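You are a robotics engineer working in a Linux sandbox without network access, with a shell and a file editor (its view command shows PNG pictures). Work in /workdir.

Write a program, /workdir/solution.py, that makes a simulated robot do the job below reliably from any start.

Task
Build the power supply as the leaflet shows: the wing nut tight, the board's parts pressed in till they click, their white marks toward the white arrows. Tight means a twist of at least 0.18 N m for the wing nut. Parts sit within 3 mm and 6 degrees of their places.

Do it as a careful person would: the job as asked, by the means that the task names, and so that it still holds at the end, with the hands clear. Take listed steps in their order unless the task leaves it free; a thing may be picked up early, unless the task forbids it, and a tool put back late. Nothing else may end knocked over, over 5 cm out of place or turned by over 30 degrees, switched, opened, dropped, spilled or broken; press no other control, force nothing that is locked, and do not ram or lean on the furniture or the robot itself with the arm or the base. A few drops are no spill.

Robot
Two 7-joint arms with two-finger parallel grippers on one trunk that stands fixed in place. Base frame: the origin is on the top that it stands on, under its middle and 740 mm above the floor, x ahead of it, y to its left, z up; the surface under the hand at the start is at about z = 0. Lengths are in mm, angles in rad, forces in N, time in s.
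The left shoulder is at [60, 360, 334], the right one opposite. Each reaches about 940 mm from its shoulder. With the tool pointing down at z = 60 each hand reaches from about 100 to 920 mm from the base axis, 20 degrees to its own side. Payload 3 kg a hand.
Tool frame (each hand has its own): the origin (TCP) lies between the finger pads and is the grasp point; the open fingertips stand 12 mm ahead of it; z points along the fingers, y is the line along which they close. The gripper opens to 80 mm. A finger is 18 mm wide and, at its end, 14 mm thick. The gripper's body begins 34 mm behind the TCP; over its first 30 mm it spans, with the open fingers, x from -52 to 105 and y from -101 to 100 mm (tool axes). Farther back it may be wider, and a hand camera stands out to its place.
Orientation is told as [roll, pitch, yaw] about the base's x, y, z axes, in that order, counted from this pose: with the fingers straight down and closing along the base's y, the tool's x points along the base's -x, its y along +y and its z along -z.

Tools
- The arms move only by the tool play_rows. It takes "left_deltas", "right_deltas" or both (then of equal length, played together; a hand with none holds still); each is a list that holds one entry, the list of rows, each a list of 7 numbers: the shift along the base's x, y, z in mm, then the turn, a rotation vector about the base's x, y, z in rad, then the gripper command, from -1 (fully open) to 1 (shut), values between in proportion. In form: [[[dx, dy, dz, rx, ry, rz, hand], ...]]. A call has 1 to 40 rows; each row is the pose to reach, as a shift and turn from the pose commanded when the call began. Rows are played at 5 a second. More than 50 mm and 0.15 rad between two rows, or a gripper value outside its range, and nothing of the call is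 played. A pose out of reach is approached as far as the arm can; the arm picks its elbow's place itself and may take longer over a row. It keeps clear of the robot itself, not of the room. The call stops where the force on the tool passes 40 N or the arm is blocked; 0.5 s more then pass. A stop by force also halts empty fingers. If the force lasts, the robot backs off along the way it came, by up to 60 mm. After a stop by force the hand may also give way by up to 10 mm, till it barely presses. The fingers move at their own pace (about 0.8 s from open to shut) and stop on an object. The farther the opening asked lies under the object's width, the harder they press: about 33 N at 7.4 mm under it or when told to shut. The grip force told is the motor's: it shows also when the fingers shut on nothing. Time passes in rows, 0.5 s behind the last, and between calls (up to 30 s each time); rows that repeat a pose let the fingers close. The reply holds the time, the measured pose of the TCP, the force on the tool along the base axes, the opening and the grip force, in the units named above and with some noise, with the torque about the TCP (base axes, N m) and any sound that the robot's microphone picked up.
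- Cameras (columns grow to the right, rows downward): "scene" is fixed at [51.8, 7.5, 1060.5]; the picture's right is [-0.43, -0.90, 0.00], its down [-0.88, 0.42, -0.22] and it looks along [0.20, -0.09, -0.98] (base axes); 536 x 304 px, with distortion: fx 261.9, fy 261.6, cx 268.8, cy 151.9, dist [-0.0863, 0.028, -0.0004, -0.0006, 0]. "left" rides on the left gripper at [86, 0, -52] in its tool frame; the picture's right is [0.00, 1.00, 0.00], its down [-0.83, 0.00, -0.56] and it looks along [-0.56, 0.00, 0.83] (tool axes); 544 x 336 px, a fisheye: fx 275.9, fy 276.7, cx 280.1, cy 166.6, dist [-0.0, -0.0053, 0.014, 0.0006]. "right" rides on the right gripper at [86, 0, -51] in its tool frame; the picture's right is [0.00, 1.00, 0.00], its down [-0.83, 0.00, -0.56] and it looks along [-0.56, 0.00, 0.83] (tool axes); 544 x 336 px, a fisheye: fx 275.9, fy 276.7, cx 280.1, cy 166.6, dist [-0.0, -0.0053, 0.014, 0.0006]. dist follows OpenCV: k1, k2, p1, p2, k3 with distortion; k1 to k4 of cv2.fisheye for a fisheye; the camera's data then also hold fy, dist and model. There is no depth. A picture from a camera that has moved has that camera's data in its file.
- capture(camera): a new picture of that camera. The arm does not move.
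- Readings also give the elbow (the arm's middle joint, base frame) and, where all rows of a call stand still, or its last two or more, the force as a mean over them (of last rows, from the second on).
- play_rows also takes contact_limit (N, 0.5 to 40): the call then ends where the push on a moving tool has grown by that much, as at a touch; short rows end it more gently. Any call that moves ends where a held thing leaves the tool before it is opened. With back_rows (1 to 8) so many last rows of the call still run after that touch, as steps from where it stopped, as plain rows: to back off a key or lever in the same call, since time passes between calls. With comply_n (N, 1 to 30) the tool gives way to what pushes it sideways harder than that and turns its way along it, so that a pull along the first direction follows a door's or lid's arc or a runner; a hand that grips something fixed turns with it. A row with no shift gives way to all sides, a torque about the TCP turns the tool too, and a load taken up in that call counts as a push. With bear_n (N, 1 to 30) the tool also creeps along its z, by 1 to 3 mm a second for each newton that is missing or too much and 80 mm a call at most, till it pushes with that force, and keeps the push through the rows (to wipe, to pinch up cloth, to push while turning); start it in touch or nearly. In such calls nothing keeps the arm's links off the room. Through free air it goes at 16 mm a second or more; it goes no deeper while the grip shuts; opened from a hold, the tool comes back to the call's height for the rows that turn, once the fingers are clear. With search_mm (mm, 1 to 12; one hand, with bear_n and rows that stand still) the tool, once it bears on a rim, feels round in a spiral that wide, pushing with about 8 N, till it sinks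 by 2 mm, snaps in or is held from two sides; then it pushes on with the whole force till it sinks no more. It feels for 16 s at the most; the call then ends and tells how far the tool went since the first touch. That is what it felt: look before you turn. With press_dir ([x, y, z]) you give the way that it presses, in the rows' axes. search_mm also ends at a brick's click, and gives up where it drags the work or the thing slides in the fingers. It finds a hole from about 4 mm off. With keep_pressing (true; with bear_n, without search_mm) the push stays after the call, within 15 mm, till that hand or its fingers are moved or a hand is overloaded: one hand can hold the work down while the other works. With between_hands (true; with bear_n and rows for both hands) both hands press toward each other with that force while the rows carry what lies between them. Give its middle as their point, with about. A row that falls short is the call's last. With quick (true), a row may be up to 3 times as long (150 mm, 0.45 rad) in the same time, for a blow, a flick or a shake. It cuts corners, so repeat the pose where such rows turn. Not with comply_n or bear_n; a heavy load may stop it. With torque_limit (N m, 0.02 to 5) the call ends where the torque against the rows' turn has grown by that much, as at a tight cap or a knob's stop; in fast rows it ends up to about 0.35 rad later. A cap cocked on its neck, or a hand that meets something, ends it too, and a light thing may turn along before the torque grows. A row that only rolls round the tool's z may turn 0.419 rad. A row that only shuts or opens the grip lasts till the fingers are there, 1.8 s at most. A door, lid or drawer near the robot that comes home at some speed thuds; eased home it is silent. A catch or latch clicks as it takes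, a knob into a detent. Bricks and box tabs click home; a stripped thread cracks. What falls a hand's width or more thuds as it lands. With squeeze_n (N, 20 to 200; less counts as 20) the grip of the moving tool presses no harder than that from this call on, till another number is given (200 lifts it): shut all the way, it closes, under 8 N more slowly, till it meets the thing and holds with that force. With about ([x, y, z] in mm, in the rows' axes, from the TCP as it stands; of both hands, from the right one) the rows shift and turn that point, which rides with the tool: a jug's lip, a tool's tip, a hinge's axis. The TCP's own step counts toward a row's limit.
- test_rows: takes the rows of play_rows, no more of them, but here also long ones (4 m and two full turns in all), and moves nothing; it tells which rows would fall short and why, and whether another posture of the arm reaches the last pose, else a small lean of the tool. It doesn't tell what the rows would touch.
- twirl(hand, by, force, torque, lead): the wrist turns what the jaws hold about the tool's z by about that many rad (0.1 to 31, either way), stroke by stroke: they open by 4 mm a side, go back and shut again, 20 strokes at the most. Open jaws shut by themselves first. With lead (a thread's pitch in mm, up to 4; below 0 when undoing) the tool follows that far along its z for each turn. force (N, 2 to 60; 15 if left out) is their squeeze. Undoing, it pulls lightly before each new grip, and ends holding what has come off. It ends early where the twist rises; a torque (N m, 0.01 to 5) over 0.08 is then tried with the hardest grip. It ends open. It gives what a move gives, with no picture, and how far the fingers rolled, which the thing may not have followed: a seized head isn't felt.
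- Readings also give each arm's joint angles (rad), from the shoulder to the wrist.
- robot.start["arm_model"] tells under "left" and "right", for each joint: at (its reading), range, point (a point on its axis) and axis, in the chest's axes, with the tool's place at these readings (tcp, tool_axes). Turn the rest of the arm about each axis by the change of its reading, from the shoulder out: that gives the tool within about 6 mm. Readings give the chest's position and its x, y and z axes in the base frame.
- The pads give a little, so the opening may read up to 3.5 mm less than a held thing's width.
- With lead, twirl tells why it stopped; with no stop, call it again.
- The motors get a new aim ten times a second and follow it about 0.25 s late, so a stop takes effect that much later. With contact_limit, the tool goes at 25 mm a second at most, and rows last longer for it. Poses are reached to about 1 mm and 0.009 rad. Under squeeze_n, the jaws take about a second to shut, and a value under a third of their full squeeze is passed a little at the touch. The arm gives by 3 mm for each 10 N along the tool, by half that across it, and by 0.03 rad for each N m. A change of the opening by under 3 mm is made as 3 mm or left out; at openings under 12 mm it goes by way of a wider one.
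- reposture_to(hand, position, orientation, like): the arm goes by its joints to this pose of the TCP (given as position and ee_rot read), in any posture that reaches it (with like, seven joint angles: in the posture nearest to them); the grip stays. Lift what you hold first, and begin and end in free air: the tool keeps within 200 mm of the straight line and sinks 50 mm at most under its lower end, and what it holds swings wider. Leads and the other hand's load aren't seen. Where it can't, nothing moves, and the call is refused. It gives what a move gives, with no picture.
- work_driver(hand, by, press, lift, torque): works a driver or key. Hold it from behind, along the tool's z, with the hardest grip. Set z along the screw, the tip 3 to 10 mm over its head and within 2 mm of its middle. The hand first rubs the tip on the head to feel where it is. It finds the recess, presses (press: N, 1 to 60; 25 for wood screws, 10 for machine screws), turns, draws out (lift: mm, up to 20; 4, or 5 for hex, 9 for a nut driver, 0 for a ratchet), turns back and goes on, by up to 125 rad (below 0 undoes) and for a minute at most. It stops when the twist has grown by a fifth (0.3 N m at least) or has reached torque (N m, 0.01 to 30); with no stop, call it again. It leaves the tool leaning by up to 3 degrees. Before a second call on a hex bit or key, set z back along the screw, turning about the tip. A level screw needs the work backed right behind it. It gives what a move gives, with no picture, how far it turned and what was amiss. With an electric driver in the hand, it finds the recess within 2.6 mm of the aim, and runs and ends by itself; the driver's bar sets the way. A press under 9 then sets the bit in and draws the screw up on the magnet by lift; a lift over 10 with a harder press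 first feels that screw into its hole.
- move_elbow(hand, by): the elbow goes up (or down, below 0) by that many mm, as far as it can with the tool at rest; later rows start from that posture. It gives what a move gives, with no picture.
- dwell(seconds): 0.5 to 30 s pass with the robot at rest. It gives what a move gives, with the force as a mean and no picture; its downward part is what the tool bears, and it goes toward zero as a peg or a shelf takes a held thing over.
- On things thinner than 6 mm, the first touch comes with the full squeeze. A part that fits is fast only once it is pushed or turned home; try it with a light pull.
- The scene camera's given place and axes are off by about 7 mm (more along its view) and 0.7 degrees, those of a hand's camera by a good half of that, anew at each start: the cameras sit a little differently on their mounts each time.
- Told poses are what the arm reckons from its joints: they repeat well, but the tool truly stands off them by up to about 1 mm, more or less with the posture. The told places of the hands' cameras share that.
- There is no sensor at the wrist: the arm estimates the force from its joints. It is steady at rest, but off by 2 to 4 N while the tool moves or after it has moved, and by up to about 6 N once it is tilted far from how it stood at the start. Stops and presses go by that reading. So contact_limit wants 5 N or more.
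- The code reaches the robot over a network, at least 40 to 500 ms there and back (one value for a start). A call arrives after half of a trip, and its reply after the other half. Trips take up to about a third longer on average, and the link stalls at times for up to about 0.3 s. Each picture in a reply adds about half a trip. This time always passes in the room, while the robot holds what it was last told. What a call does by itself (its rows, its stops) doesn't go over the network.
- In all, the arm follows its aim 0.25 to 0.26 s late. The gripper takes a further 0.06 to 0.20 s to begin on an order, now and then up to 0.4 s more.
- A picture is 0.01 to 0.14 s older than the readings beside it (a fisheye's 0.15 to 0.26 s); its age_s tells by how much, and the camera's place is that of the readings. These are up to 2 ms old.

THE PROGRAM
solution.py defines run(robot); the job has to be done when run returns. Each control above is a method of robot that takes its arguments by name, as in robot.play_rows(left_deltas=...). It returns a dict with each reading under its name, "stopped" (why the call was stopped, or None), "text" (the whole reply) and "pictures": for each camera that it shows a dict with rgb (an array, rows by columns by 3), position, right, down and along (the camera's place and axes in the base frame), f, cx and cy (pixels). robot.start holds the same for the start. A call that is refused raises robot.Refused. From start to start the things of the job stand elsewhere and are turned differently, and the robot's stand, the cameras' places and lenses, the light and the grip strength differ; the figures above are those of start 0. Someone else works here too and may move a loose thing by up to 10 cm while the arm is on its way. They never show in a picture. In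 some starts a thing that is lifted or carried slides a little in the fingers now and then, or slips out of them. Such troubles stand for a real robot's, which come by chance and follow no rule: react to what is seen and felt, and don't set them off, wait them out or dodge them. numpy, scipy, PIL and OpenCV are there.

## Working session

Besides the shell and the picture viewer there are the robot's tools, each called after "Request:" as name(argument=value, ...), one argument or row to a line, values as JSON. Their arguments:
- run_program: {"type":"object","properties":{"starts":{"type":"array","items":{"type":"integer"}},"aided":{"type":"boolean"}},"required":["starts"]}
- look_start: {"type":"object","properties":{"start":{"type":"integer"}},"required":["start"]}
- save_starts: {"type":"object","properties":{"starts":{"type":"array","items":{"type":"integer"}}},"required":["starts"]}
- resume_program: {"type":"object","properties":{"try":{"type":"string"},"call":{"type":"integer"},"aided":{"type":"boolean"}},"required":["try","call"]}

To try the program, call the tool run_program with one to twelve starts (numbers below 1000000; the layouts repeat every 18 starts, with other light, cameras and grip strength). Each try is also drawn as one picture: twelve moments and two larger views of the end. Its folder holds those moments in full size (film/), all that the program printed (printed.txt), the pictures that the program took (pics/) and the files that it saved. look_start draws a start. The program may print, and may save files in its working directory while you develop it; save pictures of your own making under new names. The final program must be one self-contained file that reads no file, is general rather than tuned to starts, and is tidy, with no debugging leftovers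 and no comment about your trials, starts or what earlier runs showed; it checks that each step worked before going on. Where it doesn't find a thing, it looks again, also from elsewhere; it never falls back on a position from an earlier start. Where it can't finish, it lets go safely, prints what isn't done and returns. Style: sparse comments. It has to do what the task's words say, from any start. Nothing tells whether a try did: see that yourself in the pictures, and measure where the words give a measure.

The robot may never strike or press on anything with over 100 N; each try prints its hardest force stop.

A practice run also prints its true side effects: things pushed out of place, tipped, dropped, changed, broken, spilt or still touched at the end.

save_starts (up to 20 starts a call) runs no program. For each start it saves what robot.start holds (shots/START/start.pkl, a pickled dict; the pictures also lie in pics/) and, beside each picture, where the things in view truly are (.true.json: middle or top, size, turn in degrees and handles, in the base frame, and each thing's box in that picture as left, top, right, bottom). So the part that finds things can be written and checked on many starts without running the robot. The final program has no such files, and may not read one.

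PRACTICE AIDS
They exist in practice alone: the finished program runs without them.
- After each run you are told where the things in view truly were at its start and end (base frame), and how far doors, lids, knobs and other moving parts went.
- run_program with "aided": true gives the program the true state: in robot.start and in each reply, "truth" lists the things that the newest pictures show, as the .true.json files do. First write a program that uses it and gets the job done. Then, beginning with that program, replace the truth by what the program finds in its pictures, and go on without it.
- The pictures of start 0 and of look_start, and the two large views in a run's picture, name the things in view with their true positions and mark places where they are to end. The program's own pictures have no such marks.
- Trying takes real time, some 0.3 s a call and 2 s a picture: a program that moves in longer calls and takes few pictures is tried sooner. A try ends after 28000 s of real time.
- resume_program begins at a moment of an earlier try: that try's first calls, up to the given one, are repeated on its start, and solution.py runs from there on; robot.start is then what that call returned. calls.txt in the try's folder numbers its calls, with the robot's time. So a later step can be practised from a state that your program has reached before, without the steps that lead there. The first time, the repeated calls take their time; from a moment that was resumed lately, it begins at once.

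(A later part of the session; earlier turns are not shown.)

View /workdir/runs/029_start26/film.png

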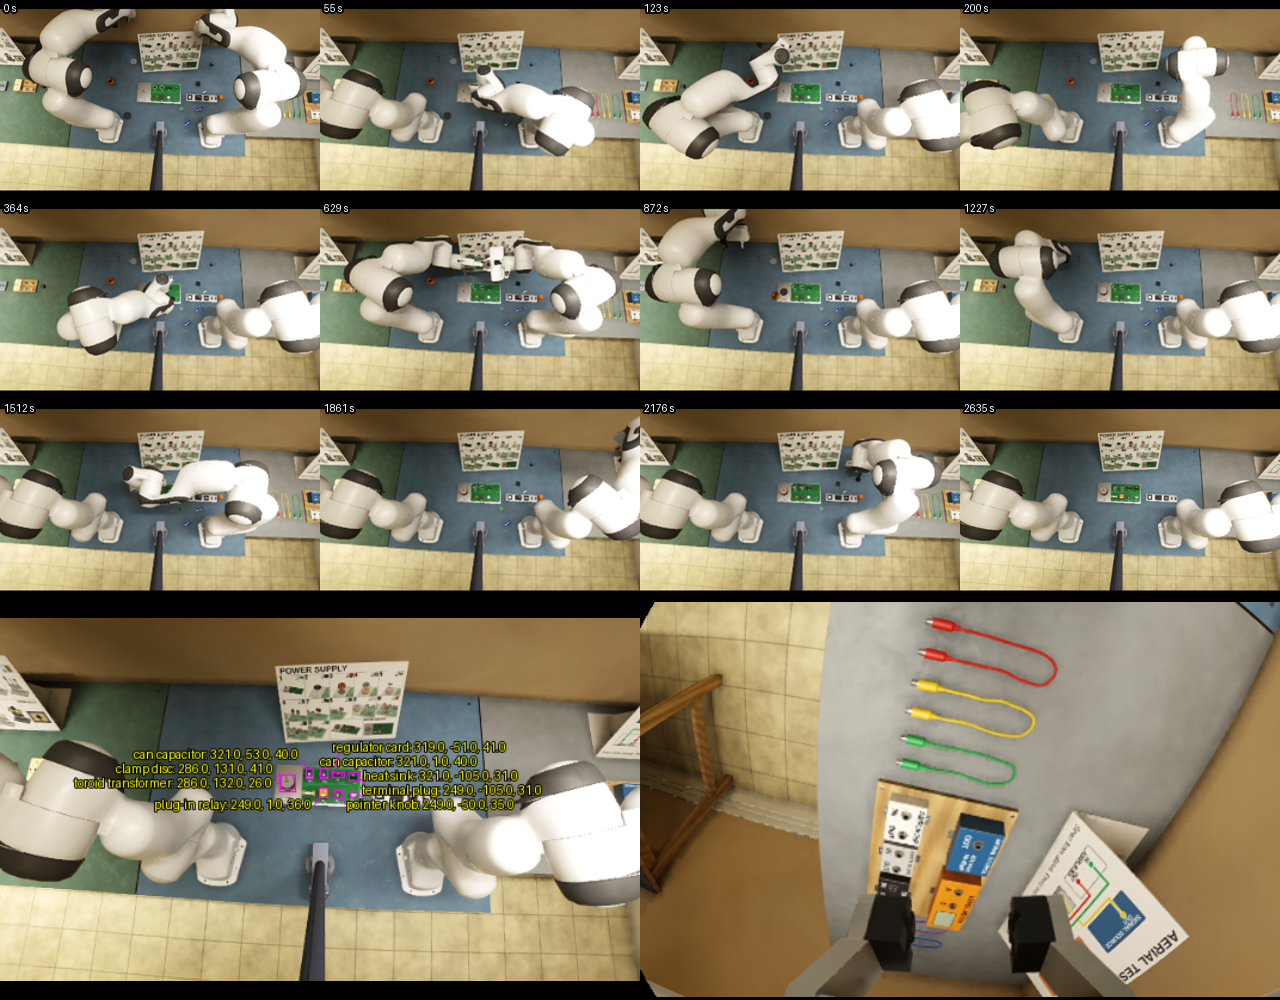

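```bash
cd /workdir && cat > tmp/seg.sh <<'EOF'
#!/bin/sh
# seg.sh run part [nth] : dbg lines of that part
awk -v p="$2" -v n="${3:-1}" '$2=="=="{on=0; if($3==p){c++; if(c==n)on=1}} on' /workdir/runs/$1/dbg.txt | grep -v -E "^  \. (choice|board|holder|leaflet|card|[0-9]+ \[|reposture off|forces|relieve|HEARD)" | sed -E 's/array//g; s/  +/ /g; s/\[ /[/g; s/^ \. //; s/([0-9]\.[0-9])[0-9]+/\1/g' | cut -c1-${4:-150}
EOF
chmod +x tmp/seg.sh; tmp/seg.sh 029_start26 seat | grep -v "^locate"
```

```text
== seat 40 91.6
inspect seat 2 0.9 2.6 [104.8 240.5 7.9] 0.2 (([-0.1, 0.5, -0.0]), 71.0, 0)
plan plan_moving right (0, 90, -30, -14) [14. -0.7 11.3 ] 3.2 61.4
close_in 26 0.9 1.6 [0.1 0.4 0.0 0.0 0.0 -0.3] (([-0. , 1.0, -0.0]), 71.0, 0)
close_in 0 0.7 0.9 [-0.0 0.1 0.2 0.1 -0.0 -0.2] (([-0.1, 0.7, 0.2 ]), 71.0, 0)
close_in None 0.5 0.5 [-0. -0.5 0.5 0.1 -0.1 -0.2] (([-0.1, 0.0, 0.5]), 71.0, 0)
grip 19.4 48.4 [0.6 -0.0 -0.1 -0.0 -0.1 -0.2] 36.7
load 19.4 0.8 0.8 [-0.1 0.1 0.2] 0.2 [-0.7 0.1 0.7] 0.2 (([-0.2, 0.3, 0.5]), 70.0, 0)
lay [-0. -0. -1.] 0
inspect seat 2 0.9 3.0 [439.9 -499.3 7.9] 0.2 (([-0.0, -0.3, -0.0]), 117.0, 0)
plan plan_fitting right (0, 90, 0) [-0. -0. 9.] 1.4 33.4
close_in 26 0.9 3.5 [-0.0 0.0 -0.0 -0.6 -0.1 -0.0] (([-0.0, -0.3, -0.0]), 117.0, 0)
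close_in 0 0.8 2.0 [-0.0 -0.2 0.4 -0.3 -0.1 0.2 ] (([-0.0, -0.6, 0.3]), 117.0, 0)
close_in None 0.9 1.5 [-0.0 -0.4 0.7 -0.1 -0.1 0.0] (([-0.0, -0.8, 0.7]), 117.0, 0)
grip 19.4 20.4 [0.2 0.1 0.0 0.1 -0.0 0.0] 36.7
load 19.4 0.8 0.8 [-0.1 0.1 0.2] 0.6 [-0.9 0.0 0.8] 0.7 (([-0.4, -0.3, 0.4]), 117.0, 0)
SLIPPED ['stopped (right hand): the held thing left the tool; the commanded pose is now the measured one'] [267. 12. 118.9]
TROUBLE it slipped out of the jaws
new spot [282. 12. 28.] 0.7
new spot [252. 39. 8.] 0.1
inspect seat 2 0.5 2.3 [273.4 10.7 14.9] 173.8 (([-4.5, -0.3 , -18.0]), 99.0, 19)
inspect seat 2 0.4 2.2 [272.3 11.2 20.5] 166.3 (([-5.6, 0.2, -12.4]), 99.0, 19)
plan plan_handover left (1, 137, 170) [-0.1 0.1 -11.4] 2.5 70.5
close_in 26 0.5 2.6 [2.2 -1.7 -1.0 -0.3 -0.9 0.4] (([-2.6, -0.0, -12.1]), 99.0, 19)
close_in 0 0.4 2.0 [0.7 -0.6 -0.6 0.0 -0.8 0.3] (([-4.5, 0.2, -12.0]), 99.0, 19)
close_in None 0.3 1.4 [1.3 -1.1 0.3 0.4 -0.9 0.8] (([-3.9, 0.1, -13.2]), 99.0, 19)
TROUBLE it has gone
inspect seat 2 0.4 2.1 [273.6 11.8 15.0] 167.0 (([-4.3, 0.8, -17.9]), 99.0, 19)
TROUBLE no hand gets at it
inspect seat 2 0.4 2.0 [273.6 10.2 14.0] 166.3 (([-4.3, -0.7, -18.9]), 99.0, 19)
TROUBLE no hand gets at it
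inspect seat 2 0.5 2.2 [272.8 11.6 19.8] 165.2 (([-5.1, 0.6, -13.1]), 99.0, 19)
plan plan_handover left (1, 323, -170) [-0.2 0.1 -13.4] 3.0 70.5
close_in 26 0.7 2.6 [0.9 0.6 -0.8 -0.9 -0.4 -0.5] (([-4.7, -0.4, -12.4 ]), 99.0, 19)
close_in 0 0.7 1.9 [1.3 0.2 -3.0 -1.4 -0.9 -0.7] (([-3.6, -0.4, -10.4]), 99.0, 19)
close_in None 0.6 1.5 [1.1 0.3 -2.7 -1.4 -1.4 -0.6] (([-3.8, -0.4 , -10.6]), 99.0, 19)
grip 56.5 57.5 [-0.4 0. 0.5 0.4 -0.4 0.2] 36.4
load 56.5 0.8 0.8 [-0.0 0.3 0.7] 2.1 [-0.4 0.3 1.0] 2.2 (([-4.4, -0.0, -11.6]), 99.0, 19)
handover 5.6 (0, 53, 0) [-0. -0. 9.] 1.4 [389.3 14.8 259.1]
load 56.5 0.8 0.8 [-0.0 -0.0 0.2] 0.4 [-0.1 -0.0 0.2] 0.4 (([1.0, -11.9, 1.6]), 178.0, 96)
close_in 26 0.8 3.3 [0.1 -0.3 -0.2 0.2 -0.2 0.2] (([0.7, -11.7, 1.3]), 178.0, 95)
close_in 0 0.8 2.7 [0.1 -0.1 -0.4 0.1 0.0 0.6] (([0.9 , -11.5, 1.3]), 178.0, 95)
close_in None 0.7 1.7 [0.1 -0.1 -0.6 0.2 -0.1 0.7] (([0.9, -11.3 , 1.3]), 178.0, 95)
grip 0.0 20.4 [-0.3 0.0 -0.1 0.1 -0.1 -0.0] 25.9
TROUBLE the jaws did not close on it as they should
examine 2 0.7 [0.4 0.3 0.0] [0.0 -0.0 -0.0] (([0.2, -3.7, -11.4]), -165.0, 12)
handover 4.8 (0, 53, 0) [-0. -0. 9.] 1.4 [388.9 14.9 259.9 ]
load 56.5 0.8 0.8 [-0.0 0.1 0.2] 0.1 [-0.4 0.1 0.5] 0.0 (([1.3, -12.1, -0.1 ]), 158.0, 92)
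close_in 26 0.8 3.3 [0.0 -0.4 -0.7 0.0 -0.0 -0.3] (([0.9, -11.4, 0.0]), 159.0, 92)
close_in 0 0.8 2.9 [-0.1 -0.6 0.0 0.1 0.0 -0.2] (([0.9, -12.2, 0.4]), 159.0, 92)
close_in None 0.6 1.8 [-0.1 -0.6 0.0 0.1 0.1 -0.2] (([0.9, -12.2, 0.3]), 159.0, 92)
grip 0.0 20.4 [-0.3 -0.2 0.5 -0.3 0.0 -0.0] 28.6
TROUBLE the jaws did not close on it as they should
examine 2 0.7 [-0. 1.4 -0.0] [0.6 -0.1 -0.0] (([0.2, -2.7, -11.9]), -162.0, 11)
lay [0. 0. 1.] 0
inspect seat 2 0.8 2.3 [424.3 259.7 8.1] 0.4 (([0.3, -0.2, 0.1]), -69.0, 0)
plan plan_fitting right (0, 90, 0) [-0. -0. 9.] 1.4 33.4
close_in 26 0.7 -0.1 [0.0 0.9 0.1 -0.1 -0.1 -0.5] (([0.3, 0.6, 0.2]), -69.0, 0)
close_in 0 0.6 -0.0 [0.0 1.2 -0.6 -0.1 -0.2 -0.3] (([0.3, 0.9, -0.5]), -69.0, 0)
close_in None 0.6 -0.1 [0.0 1.2 -0.6 -0.0 -0.2 -0.8 ] (([0.3, 0.9, -0.5]), -69.0, 0)
grip 19.5 20.4 [-0.0 0.6 0.3 0.1 -0.1 0.4] 36.4
load 19.5 0.8 0.8 [0.0 0.0 -0.3] 0.2 [0.5 0.0 -0.6] 0.2 (([-0.4, 1.0, -0.3 ]), -68.0, 0)
lay [-0. -0. -1.] 0
inspect seat 2 0.9 3.2 [438.3 -500.3 8.0] 0.2 (([0.3, -0.3, 0.0]), -161.0, 0)
plan plan_fitting right (0, 90, 0) [-0. -0. 9.] 1.4 33.4
close_in 26 0.9 3.6 [-0.2 -0.0 -0.0 -0.3 -0.2 -0.0] (([0.0, -0.3, 0.0]), -161.0, 0)
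close_in 0 0.8 2.0 [-0.2 -0.6 1. -0.3 -0.1 0.0] (([0.0, -0.9, 1.0]), -161.0, 0)
close_in None 0.9 1.4 [-0.0 -0.3 0.5 -0.2 0.1 0.2] (([0.2, -0.6, 0.6]), -161.0, 0)
grip 19.4 20.4 [0.1 0.0 0.0 -0.1 -0.0 -0.1] 37.0
load 19.4 0.9 0.9 [-0.1 0.0 0.3] 0.6 [-0.8 0.0 0.8] 0.7 (([0.3 , -0.4, 0.7]), -161.0, 0)
load 19.4 0.9 0.9 [-0.1 0.0 -0.0] 0.5 [-0.8 0.0 0.4] 0.5 (([-0.6, 0.0, 0.0]), 110.0, 1)
load 19.4 0.8 0.8 [-0.0 -0.0 0.0] 0.1 [-0.6 -0.0 0.4] 0.1 (([0.3 , 0.3, 0.6]), 110.0, 0)
touch 0.6 [-0.0 0.7] [0. 0.1 5.9] []
fitted 0.9 0.5 1.5 [-0.5 -0.1 0.0 1.5 0.1 -0.1] (([-0.3, -0.0, -0.6]), 110.0, 0)
```

```bash
cd /workdir && tmp/seg.sh 029_start26 nut | grep -v -E "^(locate|stroke|twist)" | head -24; echo; tmp/seg.sh 029_start26 capacitor 1 | grep -v -E "^(locate|refused)" | head -16;  echo; tmp/seg.sh 029_start26 capacitor 2 | grep -v -E "^(locate|refused)" | head -9
```

```text
== nut 1117 1179.1
inspect nut 2 0.7 1.2 [546.4 352.3 6.4] 90.0 (([0.4 , -0.6, -0.5]), 16.0, 90)
plan plan_standing left (1, 180, 70) [-8.9 0. 5.7] 3.0 47.2
close_in 26 0.6 1.5 [0.1 -0.0 1.0 -0.6 -0.1 0.1 ] (([0.6, -1.6 , -0.7]), 16.0, 90)
close_in 0 0.6 1.3 [-1.1 -0.0 1.6 0.2 0.1 0.0] (([0.7, -2.1, 0.5]), 16.0, 90)
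stopped ['the left forearm leant on something, up to 45 N', 'hardest press of base, trunk or arm so far: 43 N', 'stops so far: 1', 'stopped in row 6 (
TROUBLE the fingers did not get round it
inspect nut 2 0.6 1.3 [546.9 352.6 7.1] 89.7 (([0.9 , -0.3, 0.1]), 16.0, 90)
plan plan_standing left (1, 180, 70) [-7.9 0. 3.4] 2.1 47.2
close_in 26 0.6 1.5 [0.1 -0.8 1.1 -1.4 0.0 0.1] (([0.3, -1.6, -0.0]), 16.0, 90)
close_in 0 0.7 1.3 [-0.3 -0.9 1.5 -1.5 0.0 0.3] (([0.3, -2.0, 0.4]), 16.0, 90)
stopped ['the left forearm leant on something, up to 41 N', 'hardest press of base, trunk or arm so far: 43 N', 'stops so far: 2', 'stopped in row 7 (
TROUBLE the fingers did not get round it
inspect nut 2 0.6 1.2 [546.6 352.2 7.1 ] 89.8 (([0.6, -0.7, 0.1 ]), 16.0, 90)
plan plan_standing left (1, 180, 70) [-8.9 0. 5.7] 3.0 47.2
close_in 26 0.7 1.6 [0.0 -0.2 -0.3 -1.2 -0.0 0.1] (([0.3, -0.5 , 0.1 ]), 16.0, 90)
close_in 0 0.6 1.3 [0.2 -0.4 -0.5 -1.1 0.0 0.3 ] (([0.0, -0.3, -0.1]), 16.0, 90)
stopped ['the left forearm leant on something, up to 36 N', 'hardest press of base, trunk or arm so far: 43 N', 'stops so far: 3', 'stopped in row 7 (
close_in None 0.7 1.1 [0.0 -0.4 -0.0 -1.4 0.6 0.3] (([0.2, -0.8, 0.1 ]), 16.0, 90)
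grip 32.8 34.2 [0.5 0.1 1.8 0.1 -0.4 -0.2] 37.3
load 32.8 0.8 0.8 [0.0 0.3 -0.2] 0.7 [0.4 0.3 -0.5] 0.7 (([0.1, -0.5, -0.1]), 16.0, 90)
lay [-0. -0. -1.] 18
inspect nut 2 0.6 0.9 [461.4 261.7 8.2] 1.5 (([-0.5, -0.2, -0.7]), -46.0, 0)
plan plan_fitting right (0, 90, 0) [-0. -0. 5.1] 2.4 26.4

== capacitor 1160 1508.4
inspect capacitor 1 0.7 0.2 [179.9 -279.3 12.2] 90.1 (([6.9, 1.6, -0.7]), 105.0, 90)
plan plan_moving left (1, 180, -130, -7) [1.1 11.9 7. ] 3.3 73.6
close_in 26 0.6 0.3 [0.5 -1.0 0.2 -0.4 -0.4 0.0] (([5.7, 1.5, -0.8 ]), 105.0, 90)
close_in 0 0.5 0.0 [-0.2 -2.2 0.0 -2.7 -2.0 -0.1 ] (([5.1, 1.2, -2.1]), 105.0, 90)
close_in None 0.0 0.0 [-0.2 -2.2 0.0 -2.7 -2.0 -0.1 ] (([5.1, 1.2, -2.1]), 105.0, 90)
TROUBLE it has gone
inspect capacitor 1 0.7 1.6 [171.7 -281.5 12.2] 90.4 (([-1.2, -0.5, -0.7]), 105.0, 90)
drag left [-13.3 48.1 0. ] 28.0 30.0
inspect capacitor 1 0.7 1.8 [179.1 -279.6 12.2] 90.5 (([0.1, -0.6, -0.7]), 20.0, 90)
drag left [-18.1 46.5 0. ] 28.0 30.0
inspect capacitor 1 0.8 1.6 [179.7 -266.4 14.5] 90.3 (([0.7, 3.6 , 1.5]), 20.0, 90)
plan plan_moving right (1, 180, 20) [-0.5 -6.4 0. ] 0.4 59.6
close_in 26 0.6 1.3 [-0. 0.2 -3.2 0.8 0.4 0.0] (([1.8, 0.5 , 1.3]), 20.0, 90)
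close_in 0 0.7 1.0 [-0.1 0.3 -3.2 0.9 0.8 0.3 ] (([1.6, 0.4, 1.2]), 20.0, 90)
close_in None 0.7 -0.7 [-1.2 3.1 -3.1 1.1 1.0 0.2] (([-0.6, -0.4, -0.3]), 20.0, 90)

== capacitor 1224 1848.8
inspect capacitor 1 0.6 0.2 [74.4 -200.5 12.2] 90.0 (([1.4, -4.5, -0.7]), 125.0, 90)
plan plan_handover right (0, 41, -100) [-1.8 -1.6 -15.4] 0.0 37
close_in 26 0.5 -0.3 [-1.0 1.0 1.0 -1.2 -0.5 -0.2] (([3.2, -4.5, -0.6]), 125.0, 90)
close_in 0 0.5 -0.6 [-1.2 1.2 0.8 -1.9 -0.7 -0.3] (([3.4, -4.1, -0.6]), 125.0, 90)
close_in None 0.4 -0.8 [-1.3 1.4 0.6 -1.9 -0.1 0.0] (([3.4, -3.9, -0.7]), 125.0, 90)
TROUBLE it has gone
inspect capacitor 1 0.7 1.3 [72.0 -196.3 12.2] 90.3 (([-0.9, -0.3, -0.7]), 125.0, 90)
plan plan_moving right (1, 0, 40) [0.9 -4.1 0. ] 0.7 59.6
```

```bash
cd /workdir && tmp/seg.sh 029_start27 nut | grep -v -E "^(locate|stroke|twist)" | head -48
```

```text
== nut 91 447.1
inspect nut 1 0.7 1.6 [236.1 271.6 6.8] 89.9 (([0.1, -0.3, -0.1]), -85.0, 90)
plan plan_moving left (2, 180, 130) [-8.8 2.3 -2.4 ] 1.3 25
close_in 26 0.8 1.4 [-0. 0.2 -0.0 0.2 -0.0 -0.0] (([0.2 , -0.5, -0.1]), -85.0, 90)
close_in 0 0.7 1.5 [-0.1 0.3 -0.2 0.4 -0.2 0.1] (([0.4, -0.6, 0.0]), -85.0, 90)
close_in None 0.7 1.4 [-0.1 0.3 -0.2 0.5 -0.2 0.1] (([0.4 , -0.6, -0.0]), -85.0, 90)
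grip 8.8 12 [-0.6 -0.2 1.5 -0.1 -0.1 0.2] 43.2
load 8.8 0.4 0.7 DOUBT [-0.0 -0.5 -0.6] 1.7 [0.0 -1.1 -0.9] 5.0 (([1.4, -0.4, 0.0]), -85.0, 91)
TROUBLE it has slid in the jaws
SLIPPED ['stopped (left hand): the held thing left the tool; the commanded pose is now the measured one'] [330. 39.5 180.4]
TROUBLE it slipped out of the jaws
new spot [300. 9. 8.] 0.6
inspect nut 2 0.7 0.8 [300.4 11.3 7.1] 88.9 (([-0.5, -0.6, 0.1]), -2.0, 89)
inspect nut 2 0.7 0.8 [300.4 11.1 7.3] 89.3 (([-0.5, -0.8, 0.3]), -2.0, 89)
plan plan_moving left (1, 11, 90) [11.2 2.1 8.5 ] 5.1 47.2
close_in 26 0.7 1.4 [0.2 -0.0 -0.4 0.3 0.0 0.1] (([-0.7 , -1.3, 0.5]), -2.0, 89)
close_in 0 0.7 1.6 [-0.9 0.0 -1.2 0.6 0.0 0.4] (([-0.2, -2.0, -0.5]), -2.0, 89)
close_in None 0.8 1.4 [0.0 0.2 -0.3 0.6 -0.1 0.6] (([-0.3, -1.1, 0.4]), -2.0, 89)
grip 22.1 34.2 [1.4 -0.9 1.7 -0.1 0.1 -0.0] 42.8
TROUBLE the jaws did not close on it as they should
inspect nut 2 0.7 0.7 [297.0 11.8 7. ] 89.5 (([0.0, -0.1, 0. ]), 2.0, 90)
plan plan_moving left (2, 180, -60) [9.9 -2.7 -2.4 ] 1.9 25
close_in 26 0.8 0.3 [-0.2 0.0 0.0 -0.4 -0.2 0.0] (([0.1 , -0.0, -0.2]), 2.0, 90)
close_in 0 0.8 1.4 [-0.7 -0. 0.0 -0.9 -0.1 0.3] (([0.2 , -0.0, -0.6]), 2.0, 90)
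close_in None 0.7 1.2 [0.3 0.2 0.0 -0.2 0.2 0.2] (([0.1, -0.1, 0.3]), 2.0, 90)
grip 8.8 12 [-0.4 -0.9 0.7 0.6 0.0 -0.3] 43.3
load 8.8 0.2 0.6 DOUBT [-0.0 -0.4 -0.6] 2.3 [3.3 -1.0 -3.0] 5.6 (([0.4, -1.7, 1.2]), 3.0, 91)
TROUBLE it has slid in the jaws
examine 2 0.7 [0.1 1.7 -0.0] [-0.9 -1.4 -0.3] (([-0.6, -0.8, 0.8]), 91.0, 91)
lay [-1. -0. -0.] 0
inspect nut 2 0.7 1.4 [460.5 360.3 6.4] 90.1 (([0.5, -0.6, -0.5]), 135.0, 90)
plan plan_standing left (1, -11, 70) [8.7 -1.7 5.7] 3.0 47.2
close_in 26 0.7 1.5 [0.0 0.1 -0.0 0.2 -0.1 -0.1] (([0.4, -0.5, -0.5]), 135.0, 90)
close_in 0 0.8 1.1 [0.8 0. 0.8 0.1 -0.1 0.0] (([-0.1, -1.1, 0.2]), 135.0, 90)
close_in None 0.8 1.0 [0.7 0.0 0.8 0.5 -0.5 -0.1] (([-0.1, -1.1, 0.1]), 135.0, 90)
grip 32.5 34.2 [-0.4 0.3 -0.2 -0.3 -0.2 -0.6 ] 43.6
load 32.5 0.7 0.7 [0.0 0.0 -0.5] 1.3 [1.3 0.1 -1.3] 1.2 (([-1.2, -0.6, 0.3]), 136.0, 90)
lay [-0. -0. -1.] 18
refused left [0.6 0.3 -0.2 2.4 2.3 -0.3 -1.2] [0.3 0.4 -0.2 2.2 1.5 0.5 -0.4] [-1.2 -0.1 -0.0 2.0 -0.0 1.2 0.0] [53.6]
inspect nut 2 0.8 0.9 [481.4 281.7 8.3] 1.5 (([0.4, -0.2, -0.6]), 148.0, 0)
plan plan_fitting left (0, 270, 0) [0. 0. 5.1] 2.4 26.4
close_in 26 0.8 0.8 [0.0 -0.1 -0. -0.0 0.1 0.0] (([0.5, -0.2, -0.6]), 148.0, 0)
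close_in 0 0.7 0.7 [0.1 -0.1 0.0 0.0 0.1 -0.5] (([0.6, -0.1, -0.5]), 148.0, 0)
close_in None 0.7 0.7 [0.1 -0.0 0.1 0.2 0.3 -0.3] (([0.5, -0.1, -0.4]), 148.0, 0)
grip 13.0 13.4 [-0.3 0.3 -0.4 0.3 0.1 -0.0] 43.6
load 13.0 0.7 0.7 [-0.0 0.2 -0.0] 0.5 [-1.3 0.2 0.6] 0.5 (([-0.0, -0.4 , -0. ]), 148.0, 0)
load 13.0 0.8 0.8 [-0.0 0.0 -0.0] 0.2 [-0.7 0.0 0.3] 0.3 (([-0.1, -0.6, 0.1]), 150.0, 1)
load 13.0 0.8 0.7 [-0.0 -0.0 0.0] 0.1 [-1.1 -0.0 0.7] 0.1 (([-0.4, -0.6, -0.1 ]), 150.0, 1)
```

```bash
cd /workdir && ls && wc -l src/*.py && cat mk.sh exp.py
```

```text
ana.py
ba.py
cam0.py
chk.py
dbg.txt
dev.py
devlib.py
exp.py
exp2.py
exp3.py
expbase.py
fb2.py
fitboard.py
fitparts.py
kin0.py
kin1.py
mk.sh
mont.py
old
parts0.py
pics
rs.sh
runs
shots
show.py
solution.py
src
start0
tmp
    83 src/10_base.py
    22 src/15_debug.py
   113 src/20_shape.py
    71 src/25_models.py
   147 src/27_parts.py
   187 src/30_view.py
   106 src/32_search.py
    42 src/34_calib.py
   123 src/36_locate.py
   194 src/38_survey.py
   104 src/45_grasp.py
   125 src/50_arm.py
   255 src/55_motion.py
   191 src/60_bench.py
   257 src/70_looking.py
   279 src/75_handling.py
   225 src/80_fitting.py
     4 src/85_run.py
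  2528 total
#!/bin/sh
cd /workdir; cat src/[0-8]*.py "$@" > solution.py; python -c "import solution"


import traceback
def run(robot):
    t0=time.time(); c=Assembly(robot)
    try: c.build()
    except Exception: print(traceback.format_exc())
    finally:
        save_log(); pickle.dump(state(c),open('state.pkl','wb'))
    print('end',time.time()-t0,time.process_time(),c.reply['time'])
def state(c):
    return dict(board=c.board,leaflet=c.leaflet,holder=c.holder,wall=c.wall,parts=[(p.place,p.fitted) for p in c.parts],arms=[(a.mount,a.balance,a.aim,a.asked,a.load and (c.parts.index(a.load.part),a.load.held,a.load.width)) for a in c.arms])
```

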